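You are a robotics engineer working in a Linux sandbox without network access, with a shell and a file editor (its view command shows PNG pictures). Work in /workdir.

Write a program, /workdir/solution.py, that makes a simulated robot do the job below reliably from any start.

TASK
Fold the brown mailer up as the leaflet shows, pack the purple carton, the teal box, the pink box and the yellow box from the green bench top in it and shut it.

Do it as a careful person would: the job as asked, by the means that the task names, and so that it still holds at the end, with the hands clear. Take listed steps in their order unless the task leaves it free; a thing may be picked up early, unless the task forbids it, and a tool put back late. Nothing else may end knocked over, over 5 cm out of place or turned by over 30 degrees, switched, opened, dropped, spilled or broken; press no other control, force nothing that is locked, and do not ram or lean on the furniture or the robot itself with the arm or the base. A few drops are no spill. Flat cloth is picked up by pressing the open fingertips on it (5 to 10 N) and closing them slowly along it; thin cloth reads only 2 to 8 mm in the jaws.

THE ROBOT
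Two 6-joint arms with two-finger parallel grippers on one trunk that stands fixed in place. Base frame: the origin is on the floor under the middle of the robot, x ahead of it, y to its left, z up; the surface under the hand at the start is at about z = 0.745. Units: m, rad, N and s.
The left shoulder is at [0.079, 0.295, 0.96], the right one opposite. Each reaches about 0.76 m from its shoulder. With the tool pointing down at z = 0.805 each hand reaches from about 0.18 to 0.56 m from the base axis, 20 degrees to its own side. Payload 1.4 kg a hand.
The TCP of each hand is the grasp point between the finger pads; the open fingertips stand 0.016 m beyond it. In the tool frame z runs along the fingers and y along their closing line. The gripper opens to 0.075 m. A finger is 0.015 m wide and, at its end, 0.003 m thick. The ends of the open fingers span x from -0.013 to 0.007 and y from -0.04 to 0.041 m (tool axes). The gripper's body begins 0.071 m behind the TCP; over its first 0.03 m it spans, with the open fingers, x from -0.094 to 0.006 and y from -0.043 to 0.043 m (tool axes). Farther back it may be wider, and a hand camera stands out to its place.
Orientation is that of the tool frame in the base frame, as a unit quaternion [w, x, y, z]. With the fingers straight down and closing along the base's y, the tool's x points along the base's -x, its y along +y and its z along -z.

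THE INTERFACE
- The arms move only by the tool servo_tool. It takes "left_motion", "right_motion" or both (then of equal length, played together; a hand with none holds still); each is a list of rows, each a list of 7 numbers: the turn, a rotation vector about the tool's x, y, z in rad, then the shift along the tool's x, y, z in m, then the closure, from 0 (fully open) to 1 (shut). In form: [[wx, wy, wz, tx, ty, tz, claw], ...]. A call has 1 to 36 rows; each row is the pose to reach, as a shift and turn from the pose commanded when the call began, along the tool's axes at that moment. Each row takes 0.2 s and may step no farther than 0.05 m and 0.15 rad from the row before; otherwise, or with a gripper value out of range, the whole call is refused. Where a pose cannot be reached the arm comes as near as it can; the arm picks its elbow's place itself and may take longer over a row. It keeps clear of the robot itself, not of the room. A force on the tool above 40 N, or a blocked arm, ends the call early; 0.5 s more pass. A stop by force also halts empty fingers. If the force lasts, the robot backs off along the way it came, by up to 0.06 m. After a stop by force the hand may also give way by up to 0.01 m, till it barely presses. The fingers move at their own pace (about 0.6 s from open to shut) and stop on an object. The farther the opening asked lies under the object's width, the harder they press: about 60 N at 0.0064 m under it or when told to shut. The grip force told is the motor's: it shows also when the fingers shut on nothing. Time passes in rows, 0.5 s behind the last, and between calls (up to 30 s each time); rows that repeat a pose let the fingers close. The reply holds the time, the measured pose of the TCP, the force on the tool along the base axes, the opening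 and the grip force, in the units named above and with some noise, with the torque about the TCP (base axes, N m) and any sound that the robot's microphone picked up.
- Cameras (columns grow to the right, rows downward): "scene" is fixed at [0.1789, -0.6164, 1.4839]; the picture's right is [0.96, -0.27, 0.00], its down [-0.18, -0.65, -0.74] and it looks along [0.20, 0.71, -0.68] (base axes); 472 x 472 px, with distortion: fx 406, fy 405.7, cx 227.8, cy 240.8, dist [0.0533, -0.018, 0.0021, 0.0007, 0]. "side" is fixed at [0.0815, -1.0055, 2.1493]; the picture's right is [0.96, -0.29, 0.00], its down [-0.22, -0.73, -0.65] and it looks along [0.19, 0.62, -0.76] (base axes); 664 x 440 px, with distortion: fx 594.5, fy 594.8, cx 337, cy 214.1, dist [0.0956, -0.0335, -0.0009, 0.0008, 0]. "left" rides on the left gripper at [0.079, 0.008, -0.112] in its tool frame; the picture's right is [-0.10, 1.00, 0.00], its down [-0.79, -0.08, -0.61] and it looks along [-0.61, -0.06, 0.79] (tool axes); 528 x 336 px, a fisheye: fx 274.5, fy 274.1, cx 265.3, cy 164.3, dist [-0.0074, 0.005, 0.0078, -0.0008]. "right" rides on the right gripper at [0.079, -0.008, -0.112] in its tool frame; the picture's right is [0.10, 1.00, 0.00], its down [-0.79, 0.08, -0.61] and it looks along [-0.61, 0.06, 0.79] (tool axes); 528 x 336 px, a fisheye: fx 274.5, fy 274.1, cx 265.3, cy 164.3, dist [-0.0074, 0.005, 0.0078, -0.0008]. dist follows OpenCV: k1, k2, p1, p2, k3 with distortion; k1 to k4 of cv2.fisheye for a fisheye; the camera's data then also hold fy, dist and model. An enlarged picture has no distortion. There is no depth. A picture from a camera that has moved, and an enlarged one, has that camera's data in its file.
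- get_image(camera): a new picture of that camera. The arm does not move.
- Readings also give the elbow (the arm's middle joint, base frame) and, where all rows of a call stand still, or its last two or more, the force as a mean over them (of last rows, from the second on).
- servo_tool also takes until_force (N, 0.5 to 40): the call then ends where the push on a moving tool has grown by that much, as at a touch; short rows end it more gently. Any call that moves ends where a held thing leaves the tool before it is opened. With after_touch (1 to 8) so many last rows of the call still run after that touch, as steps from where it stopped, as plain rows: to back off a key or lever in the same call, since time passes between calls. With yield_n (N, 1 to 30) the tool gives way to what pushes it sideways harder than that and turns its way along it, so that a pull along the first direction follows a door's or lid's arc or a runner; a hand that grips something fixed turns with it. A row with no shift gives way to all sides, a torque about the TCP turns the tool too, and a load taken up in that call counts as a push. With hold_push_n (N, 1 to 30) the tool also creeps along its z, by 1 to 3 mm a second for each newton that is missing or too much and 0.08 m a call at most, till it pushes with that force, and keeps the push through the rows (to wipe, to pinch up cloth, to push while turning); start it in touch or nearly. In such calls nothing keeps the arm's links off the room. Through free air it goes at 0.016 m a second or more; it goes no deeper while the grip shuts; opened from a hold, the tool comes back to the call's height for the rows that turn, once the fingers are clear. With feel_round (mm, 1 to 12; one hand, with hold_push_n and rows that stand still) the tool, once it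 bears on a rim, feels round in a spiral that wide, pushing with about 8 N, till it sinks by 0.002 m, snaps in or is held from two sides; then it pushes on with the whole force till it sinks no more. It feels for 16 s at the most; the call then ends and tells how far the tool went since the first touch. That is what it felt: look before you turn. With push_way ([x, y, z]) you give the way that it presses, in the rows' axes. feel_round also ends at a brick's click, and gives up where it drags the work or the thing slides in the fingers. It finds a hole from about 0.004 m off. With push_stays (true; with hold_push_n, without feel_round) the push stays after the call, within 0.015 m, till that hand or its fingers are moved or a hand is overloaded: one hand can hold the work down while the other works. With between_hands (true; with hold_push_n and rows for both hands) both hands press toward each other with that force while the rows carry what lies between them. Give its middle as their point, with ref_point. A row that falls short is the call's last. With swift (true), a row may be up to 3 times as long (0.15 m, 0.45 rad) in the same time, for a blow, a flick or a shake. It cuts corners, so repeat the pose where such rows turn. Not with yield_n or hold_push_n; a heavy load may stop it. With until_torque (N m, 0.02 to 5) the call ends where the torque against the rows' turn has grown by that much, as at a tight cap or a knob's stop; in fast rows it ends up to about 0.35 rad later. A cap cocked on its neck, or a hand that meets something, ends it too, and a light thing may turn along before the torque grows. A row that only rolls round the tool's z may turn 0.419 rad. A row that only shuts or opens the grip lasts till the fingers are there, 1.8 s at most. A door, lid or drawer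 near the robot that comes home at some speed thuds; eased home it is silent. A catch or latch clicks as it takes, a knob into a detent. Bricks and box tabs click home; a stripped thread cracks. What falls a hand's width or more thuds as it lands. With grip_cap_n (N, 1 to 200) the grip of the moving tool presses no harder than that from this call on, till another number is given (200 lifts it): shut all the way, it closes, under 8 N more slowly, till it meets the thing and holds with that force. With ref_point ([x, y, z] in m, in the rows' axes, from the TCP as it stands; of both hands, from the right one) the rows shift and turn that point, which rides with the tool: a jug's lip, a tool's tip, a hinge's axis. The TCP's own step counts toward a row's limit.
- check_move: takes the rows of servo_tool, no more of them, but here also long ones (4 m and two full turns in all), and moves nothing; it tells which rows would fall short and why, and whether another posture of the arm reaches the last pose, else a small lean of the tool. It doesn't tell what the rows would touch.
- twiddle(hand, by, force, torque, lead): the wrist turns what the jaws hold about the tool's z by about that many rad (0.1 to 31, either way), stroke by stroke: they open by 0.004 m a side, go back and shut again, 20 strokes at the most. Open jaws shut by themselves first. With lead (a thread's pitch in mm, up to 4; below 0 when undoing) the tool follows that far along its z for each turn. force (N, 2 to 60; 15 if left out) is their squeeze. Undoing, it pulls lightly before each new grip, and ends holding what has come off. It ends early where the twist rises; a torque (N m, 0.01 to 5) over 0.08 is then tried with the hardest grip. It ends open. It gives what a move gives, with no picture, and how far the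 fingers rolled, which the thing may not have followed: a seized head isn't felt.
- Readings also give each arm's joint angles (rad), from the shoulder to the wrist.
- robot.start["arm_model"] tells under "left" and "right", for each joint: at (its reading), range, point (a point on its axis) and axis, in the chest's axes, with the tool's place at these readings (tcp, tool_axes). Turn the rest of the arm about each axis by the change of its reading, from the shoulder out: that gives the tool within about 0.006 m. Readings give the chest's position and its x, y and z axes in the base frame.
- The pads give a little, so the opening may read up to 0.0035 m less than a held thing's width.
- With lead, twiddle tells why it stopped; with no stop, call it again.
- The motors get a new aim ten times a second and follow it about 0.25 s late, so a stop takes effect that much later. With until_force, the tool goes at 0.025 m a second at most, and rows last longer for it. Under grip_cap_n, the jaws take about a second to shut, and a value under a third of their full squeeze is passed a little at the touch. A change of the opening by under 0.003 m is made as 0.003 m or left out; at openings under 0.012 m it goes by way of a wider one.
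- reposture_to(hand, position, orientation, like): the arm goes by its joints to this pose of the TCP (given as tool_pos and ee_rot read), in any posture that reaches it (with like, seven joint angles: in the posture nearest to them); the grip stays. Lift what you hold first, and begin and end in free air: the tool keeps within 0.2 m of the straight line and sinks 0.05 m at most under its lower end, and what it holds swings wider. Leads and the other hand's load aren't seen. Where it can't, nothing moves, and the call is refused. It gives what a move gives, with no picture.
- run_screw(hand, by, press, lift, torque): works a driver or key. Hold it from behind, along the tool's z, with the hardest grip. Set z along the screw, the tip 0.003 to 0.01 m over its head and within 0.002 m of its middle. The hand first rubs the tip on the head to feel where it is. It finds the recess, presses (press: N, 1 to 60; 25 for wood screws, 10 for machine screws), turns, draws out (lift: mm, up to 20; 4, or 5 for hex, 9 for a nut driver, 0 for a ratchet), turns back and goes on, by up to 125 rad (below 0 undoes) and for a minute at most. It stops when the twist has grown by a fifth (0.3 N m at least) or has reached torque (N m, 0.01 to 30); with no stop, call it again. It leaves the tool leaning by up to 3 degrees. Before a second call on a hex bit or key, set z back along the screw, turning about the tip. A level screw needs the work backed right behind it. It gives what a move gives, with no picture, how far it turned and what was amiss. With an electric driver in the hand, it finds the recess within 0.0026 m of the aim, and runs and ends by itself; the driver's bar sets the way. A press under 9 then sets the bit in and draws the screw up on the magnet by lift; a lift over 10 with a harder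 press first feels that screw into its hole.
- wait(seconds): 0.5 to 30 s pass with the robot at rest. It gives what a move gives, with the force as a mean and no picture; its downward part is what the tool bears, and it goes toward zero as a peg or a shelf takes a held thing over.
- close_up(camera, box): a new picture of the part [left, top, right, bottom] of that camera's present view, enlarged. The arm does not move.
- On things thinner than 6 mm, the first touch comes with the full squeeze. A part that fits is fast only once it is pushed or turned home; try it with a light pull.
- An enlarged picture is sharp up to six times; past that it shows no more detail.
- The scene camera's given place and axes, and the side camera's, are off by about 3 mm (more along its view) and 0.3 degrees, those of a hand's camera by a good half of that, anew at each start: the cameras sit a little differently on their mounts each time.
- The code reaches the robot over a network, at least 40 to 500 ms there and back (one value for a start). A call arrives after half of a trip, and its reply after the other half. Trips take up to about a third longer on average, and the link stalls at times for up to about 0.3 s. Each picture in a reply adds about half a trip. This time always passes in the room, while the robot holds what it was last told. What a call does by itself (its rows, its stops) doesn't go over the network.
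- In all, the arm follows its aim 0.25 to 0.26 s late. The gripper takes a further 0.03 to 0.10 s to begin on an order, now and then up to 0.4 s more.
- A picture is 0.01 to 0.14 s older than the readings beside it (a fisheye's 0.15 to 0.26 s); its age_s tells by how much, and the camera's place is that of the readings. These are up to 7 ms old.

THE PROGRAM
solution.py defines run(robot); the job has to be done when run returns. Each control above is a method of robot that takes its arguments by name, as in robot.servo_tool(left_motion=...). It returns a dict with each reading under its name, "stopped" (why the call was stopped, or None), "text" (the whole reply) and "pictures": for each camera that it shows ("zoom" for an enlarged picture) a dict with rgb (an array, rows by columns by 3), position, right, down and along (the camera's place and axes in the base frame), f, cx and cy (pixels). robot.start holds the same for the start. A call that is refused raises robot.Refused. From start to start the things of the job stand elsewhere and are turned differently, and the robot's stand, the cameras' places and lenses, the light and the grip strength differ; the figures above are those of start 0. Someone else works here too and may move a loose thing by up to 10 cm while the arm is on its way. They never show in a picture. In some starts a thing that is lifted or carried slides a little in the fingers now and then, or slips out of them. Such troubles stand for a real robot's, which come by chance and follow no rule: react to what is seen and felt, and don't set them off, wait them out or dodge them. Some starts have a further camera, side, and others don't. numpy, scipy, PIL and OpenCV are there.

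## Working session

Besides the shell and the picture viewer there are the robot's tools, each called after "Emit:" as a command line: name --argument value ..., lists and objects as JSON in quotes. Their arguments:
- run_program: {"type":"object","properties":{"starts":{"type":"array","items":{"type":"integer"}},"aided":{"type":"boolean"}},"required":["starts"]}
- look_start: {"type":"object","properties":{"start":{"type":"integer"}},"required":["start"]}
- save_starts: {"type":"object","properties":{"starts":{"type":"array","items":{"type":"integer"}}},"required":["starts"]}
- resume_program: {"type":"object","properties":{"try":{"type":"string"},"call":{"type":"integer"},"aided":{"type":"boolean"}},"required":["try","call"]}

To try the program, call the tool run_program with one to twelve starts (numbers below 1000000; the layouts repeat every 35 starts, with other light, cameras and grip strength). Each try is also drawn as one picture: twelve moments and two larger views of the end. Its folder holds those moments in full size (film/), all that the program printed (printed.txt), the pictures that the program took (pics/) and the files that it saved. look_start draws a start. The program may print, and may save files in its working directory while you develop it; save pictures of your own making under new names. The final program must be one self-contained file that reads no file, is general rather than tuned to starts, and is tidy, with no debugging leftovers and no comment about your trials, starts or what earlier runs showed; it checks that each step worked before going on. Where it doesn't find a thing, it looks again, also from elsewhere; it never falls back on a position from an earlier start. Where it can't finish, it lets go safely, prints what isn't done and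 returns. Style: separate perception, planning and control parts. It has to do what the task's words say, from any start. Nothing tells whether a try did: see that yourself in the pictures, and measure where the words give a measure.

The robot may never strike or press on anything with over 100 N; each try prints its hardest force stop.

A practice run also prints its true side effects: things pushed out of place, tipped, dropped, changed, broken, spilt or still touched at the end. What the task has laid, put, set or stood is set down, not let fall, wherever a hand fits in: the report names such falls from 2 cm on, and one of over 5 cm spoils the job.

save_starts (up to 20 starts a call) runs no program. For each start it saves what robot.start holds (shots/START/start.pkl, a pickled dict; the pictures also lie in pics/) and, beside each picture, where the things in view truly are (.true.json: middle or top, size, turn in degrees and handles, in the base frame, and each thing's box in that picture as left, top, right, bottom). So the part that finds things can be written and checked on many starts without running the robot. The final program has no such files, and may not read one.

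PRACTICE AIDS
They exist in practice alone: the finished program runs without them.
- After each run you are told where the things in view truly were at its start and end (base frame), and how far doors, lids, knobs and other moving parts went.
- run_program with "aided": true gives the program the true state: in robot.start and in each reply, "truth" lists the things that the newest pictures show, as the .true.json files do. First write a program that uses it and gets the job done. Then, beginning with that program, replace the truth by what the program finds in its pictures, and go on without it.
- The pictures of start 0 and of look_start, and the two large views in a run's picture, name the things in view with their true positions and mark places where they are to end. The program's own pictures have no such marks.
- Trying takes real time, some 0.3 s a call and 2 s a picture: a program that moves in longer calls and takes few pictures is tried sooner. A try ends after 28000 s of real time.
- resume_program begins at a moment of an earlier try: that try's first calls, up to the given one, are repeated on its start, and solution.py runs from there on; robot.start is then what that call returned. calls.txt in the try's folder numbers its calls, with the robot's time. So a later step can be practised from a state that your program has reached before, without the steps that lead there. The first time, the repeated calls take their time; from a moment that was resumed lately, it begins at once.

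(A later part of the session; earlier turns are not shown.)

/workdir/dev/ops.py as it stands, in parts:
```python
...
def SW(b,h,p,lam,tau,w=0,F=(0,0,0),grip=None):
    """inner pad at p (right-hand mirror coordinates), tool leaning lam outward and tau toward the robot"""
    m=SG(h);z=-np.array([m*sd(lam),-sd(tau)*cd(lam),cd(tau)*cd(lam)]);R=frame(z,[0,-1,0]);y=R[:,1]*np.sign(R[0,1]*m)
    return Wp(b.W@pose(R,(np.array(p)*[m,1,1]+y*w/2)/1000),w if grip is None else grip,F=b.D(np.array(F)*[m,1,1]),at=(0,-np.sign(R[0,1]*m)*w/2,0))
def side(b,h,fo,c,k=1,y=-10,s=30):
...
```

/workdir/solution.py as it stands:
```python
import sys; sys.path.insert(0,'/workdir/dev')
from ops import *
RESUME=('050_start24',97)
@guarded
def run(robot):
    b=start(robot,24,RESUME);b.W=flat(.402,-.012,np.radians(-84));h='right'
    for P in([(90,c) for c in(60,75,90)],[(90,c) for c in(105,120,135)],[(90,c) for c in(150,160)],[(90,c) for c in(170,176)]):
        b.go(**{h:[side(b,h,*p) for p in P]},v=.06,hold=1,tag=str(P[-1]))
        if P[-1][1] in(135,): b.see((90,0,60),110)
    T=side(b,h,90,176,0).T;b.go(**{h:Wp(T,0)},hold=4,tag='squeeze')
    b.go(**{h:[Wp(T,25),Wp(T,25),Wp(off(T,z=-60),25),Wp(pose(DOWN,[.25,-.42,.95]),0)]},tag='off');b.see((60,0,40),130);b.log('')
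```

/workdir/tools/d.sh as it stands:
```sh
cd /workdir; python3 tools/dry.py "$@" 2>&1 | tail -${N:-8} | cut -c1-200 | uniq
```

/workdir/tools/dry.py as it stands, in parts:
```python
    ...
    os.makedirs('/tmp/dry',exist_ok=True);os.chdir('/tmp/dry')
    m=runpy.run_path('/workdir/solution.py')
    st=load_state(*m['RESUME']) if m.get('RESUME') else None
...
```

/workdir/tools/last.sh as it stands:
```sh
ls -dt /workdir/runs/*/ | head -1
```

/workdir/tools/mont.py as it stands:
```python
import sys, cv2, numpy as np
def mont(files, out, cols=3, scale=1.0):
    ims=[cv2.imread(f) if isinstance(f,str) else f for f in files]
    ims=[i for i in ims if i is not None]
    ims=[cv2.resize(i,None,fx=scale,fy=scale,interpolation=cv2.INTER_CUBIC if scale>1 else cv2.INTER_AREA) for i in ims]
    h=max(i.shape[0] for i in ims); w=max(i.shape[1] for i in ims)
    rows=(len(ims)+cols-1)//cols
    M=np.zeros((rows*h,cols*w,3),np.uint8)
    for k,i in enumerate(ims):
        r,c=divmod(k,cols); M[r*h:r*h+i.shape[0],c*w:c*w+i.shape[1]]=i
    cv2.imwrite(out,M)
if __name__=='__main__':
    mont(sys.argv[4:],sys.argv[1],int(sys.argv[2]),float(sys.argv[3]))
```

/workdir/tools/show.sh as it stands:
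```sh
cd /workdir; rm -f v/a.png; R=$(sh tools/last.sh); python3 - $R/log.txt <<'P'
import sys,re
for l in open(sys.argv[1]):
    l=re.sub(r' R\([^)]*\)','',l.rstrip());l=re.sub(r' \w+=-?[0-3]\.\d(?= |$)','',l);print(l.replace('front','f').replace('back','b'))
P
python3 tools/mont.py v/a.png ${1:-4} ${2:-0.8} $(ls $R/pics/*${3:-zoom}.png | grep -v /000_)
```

View /workdir/v/a.png

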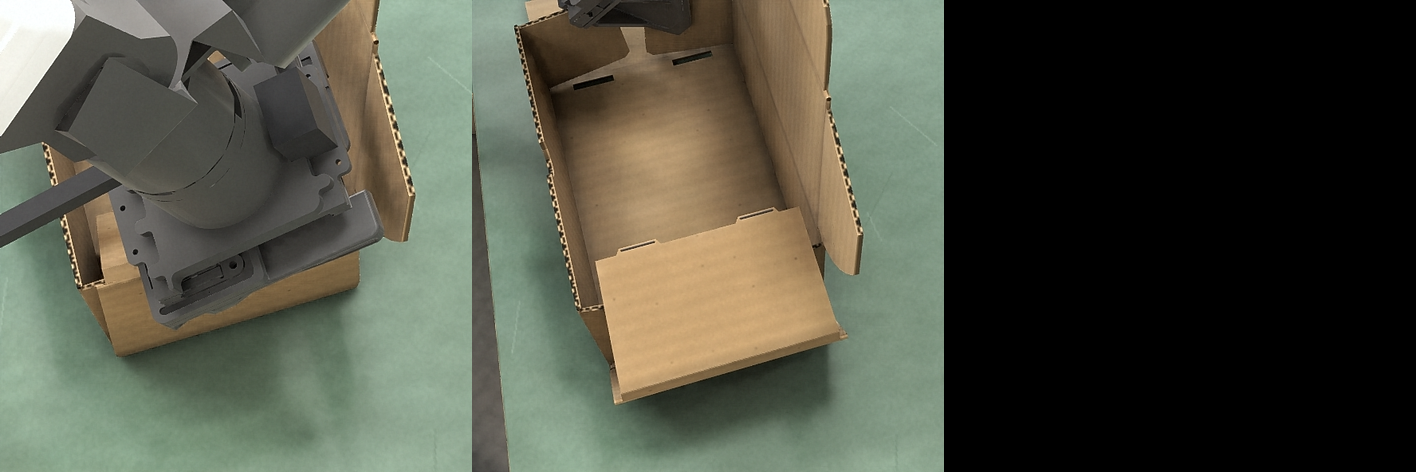

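```bash
cd /workdir; python3 - <<'E'
s=open('solution.py').read()
s=s.replace("        if P[-1][1] in(135,): b.see((90,0,60),110)\n","")
s=s.replace("T=side(b,h,90,176,0).T;b.go(**{h:Wp(T,0)},hold=4,tag='squeeze')","""T=SW(b,h,(94.7,-10,33),0,20).T;b.go(**{h:Wp(T,0)},hold=6,tag='squeeze',grip_cap_n=8)
    for n in(10,20): b.go(**{h:Wp(T,0,F=(0,0,-n))},hold=3,tag=f'down{n}')
    b.go(**{h:Wp(T,12,F=(0,0,-3))},hold=3,tag='ease');b.go(**{h:Wp(T,20)},hold=3,tag='open')""")
open('solution.py','w').write(s)
E
N=14 sh tools/d.sh 24
```

```text
#108  l(-100 33 34) e(2 3 3) r(1 -1 0) F(-0.0 -0.3 -8.9) R(0 0 0) w75.0 r(390 -194 205) e(-0 -0 -0) r(0 0 -0) F(-0.0 0.0 0.0) R(0 0 0) w0.0 
```

Emit:
resume_program --try "050_start24" --call 97 --aided true

```text
start 24: the program ran to its end; ended at 455 s after 11 calls; force stops 0; side effects: post box left back ear is still touched; picture: runs/052_start24/film.png
truly, at the start (base frame, m): brown mailer middle [0.458, -0.006, 0.746], turned -87.0 degrees; purple carton middle [0.341, -0.218, 0.759], turned -82.0 degrees; brown mailer inside top [0.462, -0.006, 0.748], turned -87.0 degrees; teal box middle [0.63, -0.205, 0.753], turned -29.0 degrees; pink box middle [0.526, 0.39, 0.753], turned -1.0 degrees; yellow box middle [0.625, 0.235, 0.753], turned 108.0 degrees; brown mailer right front ear middle [0.373, -0.132, 0.746], turned to -0.0 degrees (shut 90.0, open 0.0); brown mailer front wall middle [0.366, -0.011, 0.746], turned to 0.0 degrees (shut 90.0, open 0.0); brown mailer right outer wall middle [0.465, -0.139, 0.746], turned to -0.0 degrees (shut 90.0, open 0.0); brown mailer right wall top middle [0.467, -0.176, 0.746], turned to 0.0 degrees (shut 90.0, open 0.0); brown mailer left front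 ear middle [0.36, 0.11, 0.746], turned to -0.0 degrees (shut 90.0, open 0.0); brown mailer right inner wall middle [0.469, -0.213, 0.746], turned to 0.0 degrees (shut 90.0, open 0.0); brown mailer left outer wall middle [0.451, 0.126, 0.746], turned to -0.0 degrees (shut 90.0, open 0.0); brown mailer right back ear middle [0.556, -0.123, 0.746], turned to 0.0 degrees (shut 90.0, open 0.0); brown mailer back wall middle [0.551, -0.001, 0.746], turned to -0.0 degrees (shut 90.0, open 0.0); brown mailer left inner wall middle [0.447, 0.2, 0.746], turned to 0.0 degrees (shut 90.0, open 0.0)
truly, at the end (base frame, m): brown mailer middle [0.395, -0.009, 0.746], turned -87.0 degrees; purple carton middle [0.29, -0.232, 0.759], turned -87.0 degrees; brown mailer inside top [0.399, -0.009, 0.748], turned -87.0 degrees; teal box middle [0.63, -0.205, 0.753], turned -29.0 degrees; pink box middle [0.526, 0.39, 0.753], turned -1.0 degrees; yellow box middle [0.617, 0.301, 0.753], turned 62.0 degrees; brown mailer left back ear middle [0.424, 0.089, 0.78], turned to 86.3 degrees (shut 90.0, open 0.0); brown mailer left outer wall middle [0.388, 0.123, 0.747], turned to 0.6 degrees (shut 90.0, open 0.0); brown mailer left front ear middle [0.353, 0.086, 0.782], turned to 84.2 degrees (shut 90.0, open 0.0); brown mailer left wall top middle [0.386, 0.16, 0.747], turned to 1.0 degrees (shut 90.0, open 0.0); brown mailer left lid wing middle [0.454, 0.106, 0.872], turned to -1.3 degrees (shut 90.0, open 0.0); brown mailer back wall middle [0.455, -0.006, 0.781], turned to 88.3 degrees (shut 90.0, open 0.0); brown mailer left inner wall middle [0.385, 0.197, 0.749], turned to 0.8 degrees (shut 90.0, open 0.0); brown mailer front wall middle [0.332, -0.012, 0.78], turned to 83.4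 degrees (shut 90.0, open 0.0); brown mailer lid middle [0.458, -0.006, 0.872], turned to -1.0 degrees (shut 90.0, open 0.0); brown mailer right back ear middle [0.433, -0.105, 0.78], turned to 85.2 degrees (shut 90.0, open 0.0)
truly, parts that move: brown mailer right front ear turns from 90 (shut) to 0 (open) degrees: -0 at the start, -0 to 90.2 on the way, 89.4 at the end; brown mailer front wall turns from 90 (shut) to 0 (open) degrees: 0 at the start, 0 to 83.4 on the way, 83.4 at the end; brown mailer right outer wall turns from 90 (shut) to 0 (open) degrees: -0 at the start, -0 to 90.4 on the way, 89.1 at the end; brown mailer right wall top turns from 90 (shut) to 0 (open) degrees: 0 at the start, 0 to 83.5 on the way, 80.9 at the end; brown mailer left front ear turns from 90 (shut) to 0 (open) degrees: -0 at the start, -0 to 84.3 on the way, 84.2 at the end; brown mailer right inner wall turns from 90 (shut) to 0 (open) degrees: 0 at the start, 0 to 87.2 on the way, 86.9 at the end; brown mailer left outer wall turns from 90 (shut) to 0 (open) degrees: -0 at the start, -0 to 0.6 on the way, 0.6 at the end; brown mailer right back ear turns from 90 (shut) to 0 (open) degrees: 0 at the start, 0 to 89.8 on the way, 85.2 at the end
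```

```bash
cd /workdir; sh tools/show.sh 3 1
```

```text
#98 (90, 90) r(84 -13 68) e(-3 -3 2) r(-0 1 0) F(0.1 0.9 -3.2) w66.0 | [0.399, -0.01, 0.746] -85.0 0 Lb_ear=84.7 Lf_ear=84.2 Rb_ear=89.8 Rf_ear=90.2 Rinner=13.6 Router=90.2 Rwall_top=63.4
#99 (90, 135) r(83 -12 47) e(-4 -2 2) r(-0 1 0) F(1.7 0.5 -1.9) w47.1 | [0.399, -0.01, 0.746] -85.0 0 Lb_ear=84.6 Lf_ear=84.2 Rb_ear=89.6 Rf_ear=89.6 Rinner=56.7 Router=90.0 Rwall_top=71.2
#100 (90, 160) r(87 -9 39) e(-3 1 2) r(0 1 0) F(2.2 0.0 -0.7) w28.6 | [0.4, -0.011, 0.746] -84.0 0 Lb_ear=83.8 Lf_ear=84.2 Rb_ear=89.3 Rf_ear=89.2 Rinner=74.8 Router=88.5 Rwall_top=78.5
#101 (90, 176) r(91 -8 36) e(-4 2 2) r(1 1 0) F(2.4 0.0 -0.6) w18.5 | [0.4, -0.011, 0.746] -84.0 0 Lb_ear=83.6 Lf_ear=84.2 Rb_ear=89.4 Rf_ear=89.4 Rinner=83.8 Router=89.1 Rwall_top=83.5
#102 squeeze r(91 -7 36) e(-4 3 3) r(0 2 0) F(0.7 0.0 -0.4) w16.5 | [0.4, -0.012, 0.746] -84.0 0 Lb_ear=83.6 Lf_ear=84.2 Rb_ear=89.4 Rf_ear=89.4 Rinner=86.3 Router=89.1 Rwall_top=81.8
#103 down10 r(87 -8 33) e(-8 2 0) r(1 2 1) F(1.7 -1.6 -7.2) w16.7 | [0.4, -0.012, 0.746] -84.0 0 Lb_ear=83.5 Lf_ear=84.2 Rb_ear=89.4 Rf_ear=89.4 Rinner=86.4 Router=89.1 Rwall_top=81.7
#104 down20 r(85 -11 28) e(-10 -1 -5) r(-0 3 1) F(2.6 -2.9 -14.3) w17.4 | [0.4, -0.012, 0.746] -84.0 0 Lb_ear=83.5 Lf_ear=84.2 Rb_ear=89.4 Rf_ear=89.4 Rinner=86.7 Router=89.1 Rwall_top=81.6
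#105 ease r(89 -9 30) e(-6 1 -3) r(0 2 1) F(2.0 -2.1 1.6) w17.2 | [0.4, -0.012, 0.746] -84.0 0 Lb_ear=83.5 Lf_ear=84.2 Rb_ear=89.4 Rf_ear=89.4 Rinner=87.2 Router=89.1 Rwall_top=81.2
#106 open r(90 -9 28) e(-4 1 -5) r(0 2 0) F(1.9 -2.2 5.2) w20.2 | [0.4, -0.012, 0.746] -84.0 0 Lb_ear=83.5 Lf_ear=84.2 Rb_ear=89.4 Rf_ear=89.4 Rinner=86.9 Router=89.1 Rwall_top=80.9
#107 off r(394 -194 204) e(4 -0 -1) r(-0 -0 -0) F(-0.9 0.4 1.2) w0.0 | [0.395, -0.009, 0.746] -87.0 0 b=88.2 f=83.4 Lb_ear=86.3 Lf_ear=84.2 Rb_ear=85.1
#108  l(-97 27 29) e(5 -3 -1) r(-0 0 -0) F(0.2 2.9 -12.8) w2.6 r(394 -194 204) e(4 -0 -1) r(-0 -0 -0) F(-0.9 0.4 1.2) w0.0
```

View /workdir/v/a.png

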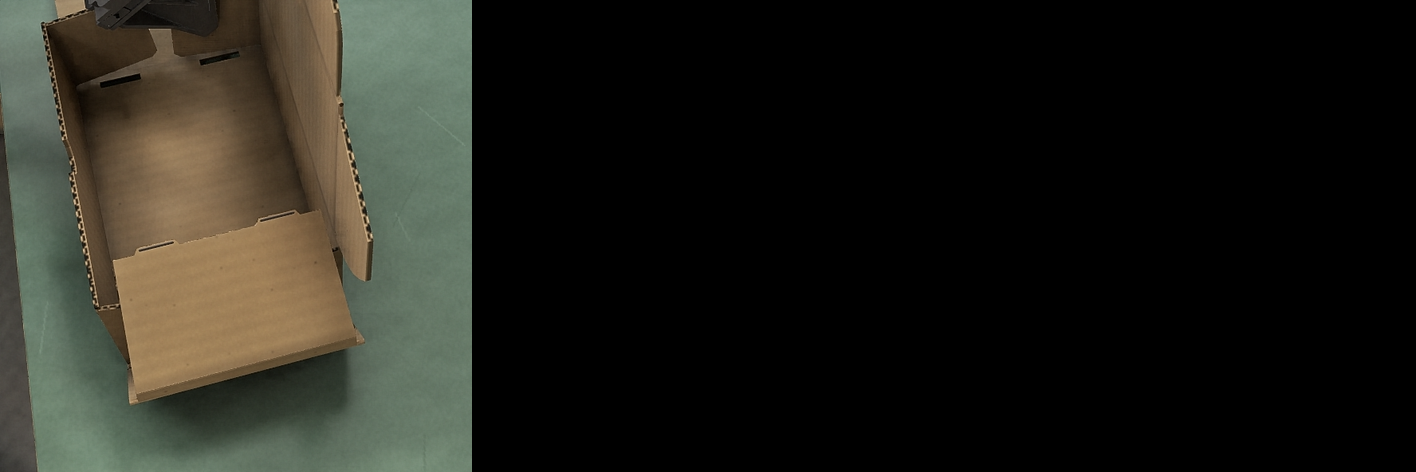

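```bash
cd /workdir; ls; cat solution.py; cat dev/ops.py
```

```text
dev
pics
runs
shots
solution.py
start0
tools
v
import sys; sys.path.insert(0,'/workdir/dev')
from ops import *
RESUME=('050_start24',97)
@guarded
def run(robot):
    b=start(robot,24,RESUME);b.W=flat(.402,-.012,np.radians(-84));h='right'
    for P in([(90,c) for c in(60,75,90)],[(90,c) for c in(105,120,135)],[(90,c) for c in(150,160)],[(90,c) for c in(170,176)]):
        b.go(**{h:[side(b,h,*p) for p in P]},v=.06,hold=1,tag=str(P[-1]))
    T=SW(b,h,(94.7,-10,33),0,20).T;b.go(**{h:Wp(T,0)},hold=6,tag='squeeze',grip_cap_n=8)
    for n in(10,20): b.go(**{h:Wp(T,0,F=(0,0,-n))},hold=3,tag=f'down{n}')
    b.go(**{h:Wp(T,12,F=(0,0,-3))},hold=3,tag='ease');b.go(**{h:Wp(T,20)},hold=3,tag='open')
    b.go(**{h:[Wp(T,25),Wp(T,25),Wp(off(T,z=-60),25),Wp(pose(DOWN,[.25,-.42,.95]),0)]},tag='off');b.see((60,0,40),130);b.log('')
from fast import *
def other(h): return 'left' if h=='right' else 'right'
def SG(h): return 1 if h=='right' else -1
def width(b,h): return b.last[h+'_grip_width']*1000
def O(b,p,le,az,roll,w=0,F=(0,0,0),m=1):
    """tip waypoint; m=-1 mirrors in x"""
    p=np.array(p,float)*[m,1,1];F=np.array(F,float)*[m,1,1]
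    return Wp(b.W@pose(ori(le,az if m>0 else 180-az,roll*m),p/1000),w,F=b.D(F))
def park(b,h,z=170): return Wp(pose(DOWN,[.30,-.27*SG(h),.745+z/1000]),0)
def hold_wp(b,p,z,N,le=35,w=75): return b.T([p[0],p[1],z],lean(le,(0,1)),(0,-1,0),w,F=(0,0,-N))
def hold(b,h,p,N=20,le=35,w=75,zs=(120,30)):
    b.go(**{h:[hold_wp(b,p,z,0,le,w) for z in zs]},quiet=True)
    b.go(**{h:[hold_wp(b,p,z,n,le,w) for z,n in((8,0),(2,0),(2,3),(2,N))]},v=.04,hold=1,tag='hold')
def unhold(b,h,p,le=35,w=75,z=100):
    b.go(**{h:[hold_wp(b,p,zz,n,le,w) for zz,n in((3,2),(15,0),(z,0))]},v=.1,tag='unhold');b.track()
def drag(b,h,p,W1,N=10,le=35,w=75):
    W0=b.W;path=[];d=tf(W1,np.array([*p,0])/1000)-tf(W0,np.array([*p,0])/1000)
    for s in np.linspace(0,1,7):
        b.W=interp(W0,W1,s);e=hold_wp(b,p,2,N,le,w);path.append(Wp(e.T,w,F=np.array([0,0,-N])+(d/max(np.linalg.norm(d),.005)*.3*N if s>0 else 0)))
    b.go(**{h:path},v=.05,w=.3,hold=1,tag='drag');b.track()
def drag2(b,W1,N=8,r=130,v=.06):
    W0=b.W;pts={'left':np.array([-r,0,0.]),'right':np.array([r,0,0.])}
    def wp(h,W,z,n,f=0):
        p=tf(W,pts[h]/1000)+[0,0,z/1000];e=unit([*(p[:2]-[.06,-.3*SG(h)]),0]);return Wp(pose(frame(e*sd(15)-[0,0,cd(15)],-e),p),0,F=np.array([0,0,-n])+f)
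    b.go(**{h:[wp(h,W0,z,0) for z in(80,25)] for h in H},quiet=True)
    b.go(**{h:[wp(h,W0,z,n) for z,n in((8,0),(1,0),(1,3),(1,N))] for h in H},v=.04,hold=1,tag='plant2')
    path={h:[] for h in H}
    for s in np.linspace(0,1,9)[1:]:
        for h in H:
            d=tf(interp(W0,W1,s),pts[h]/1000)-tf(interp(W0,W1,s-.05),pts[h]/1000);path[h].append(wp(h,interp(W0,W1,s),1,N,unit(d)*.45*N))
    b.W=W1;b.go(**path,v=v,tag='drag2')
    b.go(**{h:[wp(h,W1,z,n) for z,n in((2,2),(15,0),(60,0))] for h in H},v=.1,tag='up');b.track()
def pinch_frame(A,B,panel,th,tilt,z0=2.8):
    """tool axes (mailer frame), with tool y along +-(B-A); tilt about the closing line toward the camera side; returns R, u, width"""
    Bt=tf(panel_frames({panel:th})[panel],np.array([*B,0])/1000)*1000;Bt[2]+=1.4;u=Bt-[*A,z0];w=np.linalg.norm(u);u/=w
    return u,w
def pinch_axes(u,tilt,sgn):
    x0=unit(np.cross(u*sgn,[0,0,-1]));z0=np.cross(x0,u*sgn);return frame(z0*cd(tilt)-x0*sd(tilt),x0)
def popup(b,h,A,B,panel,tilt,sgn,top=42,N=12,cap=6,bump=7,under=6,key=None,No=2):
    """hinge pinch: inner pad planted at A on the parent, outer pad on the flap's edge at B"""
    L=pinch_frame(A,B,panel,0,0)[1];w0=min(75,L+14);xo=6*np.clip(tilt/8,-1,1)
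    def F(th,N,w,z=0,grip=None,No=0):
        u=pinch_frame(A,B,panel,max(th,0),0)[0]
        if th<=0: u=unit([u[0],u[1],-2.8/w0])
        R=pinch_axes(u,tilt,sgn);T=b.W@pose(R,(np.array([*A,2.8+z])+u*w/2-R[:,0]*xo)/1000);s=np.sign(R[:,1]@u)
        p=Wp(T,w if grip is None else grip,F=(0,0,-N),at=(xo,-s*w/2,0));p.wr+=Wp(T,F=(0,0,-No),at=(xo,s*w/2,0)).wr;return p
    go=lambda p,**k:b.go(**{h:p},**k)
    go([F(0,0,w0,20),F(0,0,w0,14)],quiet=True);go(F(0,0,w0,6),v=.05,hold=1,quiet=True);go(F(0,0,w0,5),fix=True,hold=1,quiet=True)
    go([F(0,n,w0,-3,No=no) for n,no in((0,0),(2,0),(4,2),(N+No-bump,bump),(N+No-bump,bump),(N,No))],v=.02,hold=1,quiet=True)
    go(F(0,N,L+3,-3,grip=L-under,No=No),hold=6,grip_cap_n=cap,quiet=True);w=width(b,h);a0=b.ang().get(key);g0=b.last[h+'_grip_force']
    go([F(t,N+2,w,-3,grip=w-under,No=-min(4,t/6)) for t in np.linspace(7,top,max(2,int(top/7)))],w=.72,df=20,hold=1,quiet=True);a1=b.ang().get(key);w1=width(b,h);g1=b.last[h+'_grip_force']
    go([F(t,N+2,w,-3,grip=w-under) for t in np.linspace(top,.6*top,3)],w=.15,quiet=True)
    go([F(.6*top,N,w+1,grip=75),F(.6*top,2,75),F(.6*top,0,75,10),F(.4*top,0,75,25)],w=.4,v=.08,quiet=True);b.track()
    b.say(f'#{b.n} pop {panel} tilt {tilt} N {N} cap {cap} bump {bump} L {L:.1f} w {w:.1f} {w1:.1f} g {g0} {g1} ang {a0} {a1} {b.ang().get(key)}')
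def chk(h,W,p,R,ang,w=0,other=None,skip=()):
    m,tab,gap,tr,og,q,X,rad=score(h,W,R[None],p,ang,w,other=other,skip=skip)
    return f"m{m[0]:.2f} q3 {q[0,2]:.1f} tb{tab[0]:.0f} gp{gap[0]:.0f} tr{tr[0]:.0f} ot{og[0]:.0f}",(X[0],rad)
def press(b,h,p,o,N,w=0,zs=(90,25),tag='hold'):
    """plant the fingertip at p (x,y) with orientation o=(lean,az,roll)"""
    b.go(**{h:[O(b,(*p,z),*o,w) for z in zs]},quiet=True)
    b.go(**{h:[O(b,(*p,z),*o,w,F=(0,0,-n)) for z,n in((8,0),(1,0),(1,3),(1,N))]},v=.04,hold=1,tag=tag)
def lift(b,h,p,o,w=0,z=100,tag='up'):
    b.go(**{h:[O(b,(*p,zz),*o,w,F=(0,0,-n)) for zz,n in((2,2),(15,0),(z,0))]},v=.12,tag=tag);b.track()
def K(b,pan,ang,x,y,o,f,out=3,m=1,w=0,zmin=7):
    p=on(pan,ang,x,y,out);p[2]=max(p[2],zmin);return O(b,p,*o,w,F=f*panel_frames(ang)[pan][:3,2],m=m)

def soft(b,h,n):
    """mm per N along n (base axes) at the fingertip"""
    t=b.kin[h].jac(b.qd[h])[1].T@Wp(b.aim(h),F=n).wr;return 1000*(t*t)@(1/KP+FLEX)
def push(b,h,fn,stages,holder=None,v=.05,tag='push',extra=0,settle=2,step=8):
    """fn(t,extra)->Wp whose force is along the pushing direction; the force is corrected by the lag after each stage"""
    t0=stages[0]
    for i,t1 in enumerate(list(stages[1:])+[stages[-1]]*settle):
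        P=[fn(t,extra) for t in np.linspace(t0,t1,int(abs(t1-t0)/step)+2)[1:]];kw={h:P}
        if holder: kw[other(h)]=[holder(p.wr[:3]) for p in P]
        b.go(**kw,v=v,hold=1,quiet=True);b.log(f'{tag} {t1} x{extra:.1f}',[h]);t0=t1
        n=unit(fn(t1,5).wr[:3]);lag=(b.aim(h)-b.tip(h))[:3,3]@n*1000
        if i>=len(stages)-2 and lag<2: break
        extra=np.clip(extra+.9*lag/soft(b,h,n),-3,5)
    return extra
def wall_grip(a,x=45,depth=22,pan='front',side=1):
    return grasp(pan,{pan:a},(x,(-127+depth)*(1 if pan=='front' else -1)),(0,1 if pan=='front' else -1),side)
def tilted(W,pitch=0,roll=0,dz=0):
    return pose(p=[0,0,dz/1000])@W@about(about(np.eye(4),[0,-.059,0],[1,0,0],pitch),[.24*np.sign(roll),0,0],[0,1,0],roll)
def dwell(b,s,hs=H):
    b.last=b.r.wait(seconds=s);b.n+=1;b.truth=b.last.get('truth');b.log('wait',hs)
def holder(b,P,o,N=20,w=0,k=.6):
    return lambda F:Wp(O(b,(*P,1),*o).T,w,F=np.array([-k*F[0],-k*F[1],-N]))
def table(t,rows):
    rows=np.array(rows,float);return [np.interp(t,rows[:,0],c) for c in rows[:,1:].T]
def eg(th,be,tx=108,ty=100): return grasp('back',dict(back=th),(-tx,ty),(cd(be),-sd(be)),-1)
def ev(h,T,w=3):
    W0=flat(0,0,0);Tm=inv(W0)@T
    m,tab,gap,tr,og,q,X,rad=score(h,W0,Tm[None,:3,:3],Tm[:3,3]*1000,{},w)
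    return f'{m[0]:.2f}/{tab[0]:.0f}/{tr[0]:.0f}'
def propped(W,al): return about(W,tf(W,[.24,.053,0]),W[:3,:3]@[-94,162,0],al)
def handle(h,a=90,x=65,depth=42,le=20):
    s=SG(h);return grasp('front',dict(front=a),(s*x,-127+depth),(-s*sd(le),cd(le)),-s)
def take(b,h,a,N=14,to=None,**k):
    g=b.W@handle(h,a,**k);b.go(**{h:[Wp(off(g,z=-z),40) for z in(85,55,0)]},hold=1,quiet=True);b.go(**{h:Wp(g,0)},hold=3,quiet=True);b.track()
    if to is not None: b.W=to;b.go(**{h:Wp(tilted(to,dz=2)@handle(h,85,**k),0)},v=.08,quiet=True)
    b.go(**{h:[Wp(b.W@handle(h,90,**k),0,F=(0,0,-n)) for n in(0,N)]},hold=1,tag='take');b.track()
def ear(b,h,wall,a,top=148,r=40,z=19):
    m=SG(h);s=1 if wall=='back' else -1;pan=wall+'_earR'
    def A(e,k=1,out=3):
        o=(42,np.interp(e,[0,60,150],[20,12,5]),-15) if s>0 else (38,np.interp(e,[0,60,140],[-20,0,10]),180)
        return K(b,pan,{wall:a+s*np.interp(e,[0,30,90,150],[0,3,0,-5])*(s>0),pan:e},95+r,s*(59+z),o,k*(.02+.0002*e)/r*1000,out=out,m=m)
    T=A(0,0,14).T;b.go(**{h:[Wp(pose(p=b.D([m*d,0,u])/1000)@T,0) for d,u in((60,90),(50,10),(0,0))]},quiet=True)
    for e0,e1 in((0,70),(70,top)): b.go(**{h:[A(e) for e in np.linspace(e0,e1,8)[int(e0>0):]]},v=.06,hold=1,tag=f'{wall} ear {e1}')
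    b.go(**{h:[A(e,max(0,(e-80)/(top-80))) for e in np.linspace(top,55,7)[1:]]},v=.05,quiet=True)
    T=A(55,0).T;b.go(**{h:[Wp(pose(p=b.D([m*d,0,u])/1000)@T,0) for d,u in((50,10),(70,80))]},tag='off')
def drop(b,h,G,w=30):
    T=b.aim(h);b.go(**{h:[Wp(T,0),Wp(T,w),Wp(T,w),Wp(off(T,z=-70),w),Wp(park(b,h).T,w)]},tag='drop');b.track()
def ear_grip(h,a,e):
    m=SG(h);pan='back_ear'+'RL'[m<0];g=[grasp(pan,{'back':a,pan:e},(m*122,88),(-m*sd(42),-cd(42)),s) for s in(1,-1)]
    return min(g,key=lambda g:g[1,0])
def roll_side(b,h,G,pivot,N=10,pics=()):
    o=other(h);m=SG(h);ro=np.degrees(56/(242+pivot));Wr=about(b.W,tf(b.W,[-m*pivot/1000,0,0]),b.W[:3,1],-m*ro)
    b.go(**{o:[Wp(b.W@G,0),Wp(Wr@G,0)],h:[SW(b,h,(275,-10,z),60,0) for z in(90,14)]},tag='roll')
    b.go(**{h:SW(b,h,(215,-10,14),60,0)},v=.08,hold=1,quiet=True)
    b.go(**{o:[Wp(b.W@G,0),Wp(b.W@G,0,F=(0,0,-N))],h:side(b,h,18,6)},v=.05,hold=1,tag='flat');b.track()
    for P in([(30,14),(45,22),(60,30),(75,38),(90,48)],[(90,c) for c in(60,75,90)],[(90,c) for c in(105,120,135)],[(90,c) for c in(150,165,176)]):
        b.go(**{h:[side(b,h,*p) for p in P]},v=.06,hold=1,tag=str(P[-1]))
        if P[-1][1] in pics: b.see((m*90,0,60),110)
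    T=side(b,h,90,176,0).T;b.go(**{h:Wp(T,0)},hold=4,tag='squeeze')
    b.go(**{h:[Wp(T,25),Wp(T,25),Wp(off(T,z=-60),25),park(b,h)]},tag='off')
def SW(b,h,p,lam,tau,w=0,F=(0,0,0),grip=None):
    """inner pad at p (right-hand mirror coordinates), tool leaning lam outward and tau toward the robot"""
    m=SG(h);z=-np.array([m*sd(lam),-sd(tau)*cd(lam),cd(tau)*cd(lam)]);R=frame(z,[0,-1,0]);y=R[:,1]*np.sign(R[0,1]*m)
    return Wp(b.W@pose(R,(np.array(p)*[m,1,1]+y*w/2)/1000),w if grip is None else grip,F=b.D(np.array(F)*[m,1,1]),at=(0,-np.sign(R[0,1]*m)*w/2,0))
def side(b,h,fo,c,k=1,y=-10,s=30):
    ang=dict(outerR=fo,topR=c/2,innerR=c/2);t=fo+c;lam,tau=table(t,[(0,60,0),(60,55,5),(135,22,15),(195,18,20),(250,0,20),(270,0,20)]);kk=max(0,90-lam+17-t)
    p=on('innerR',ang,240-s*cd(kk),y,2+s*sd(kk));n=panel_frames(ang)['innerR'][:3,2];f=np.interp(t,[0,135,270],[.3,.7,1.8])*k
    w=min(75,np.interp(t,[138,165],[0,1])*(np.interp(t,[200,245],[118,104])-p[0])/cd(lam));return SW(b,h,p,lam,tau,w,f*n)
```

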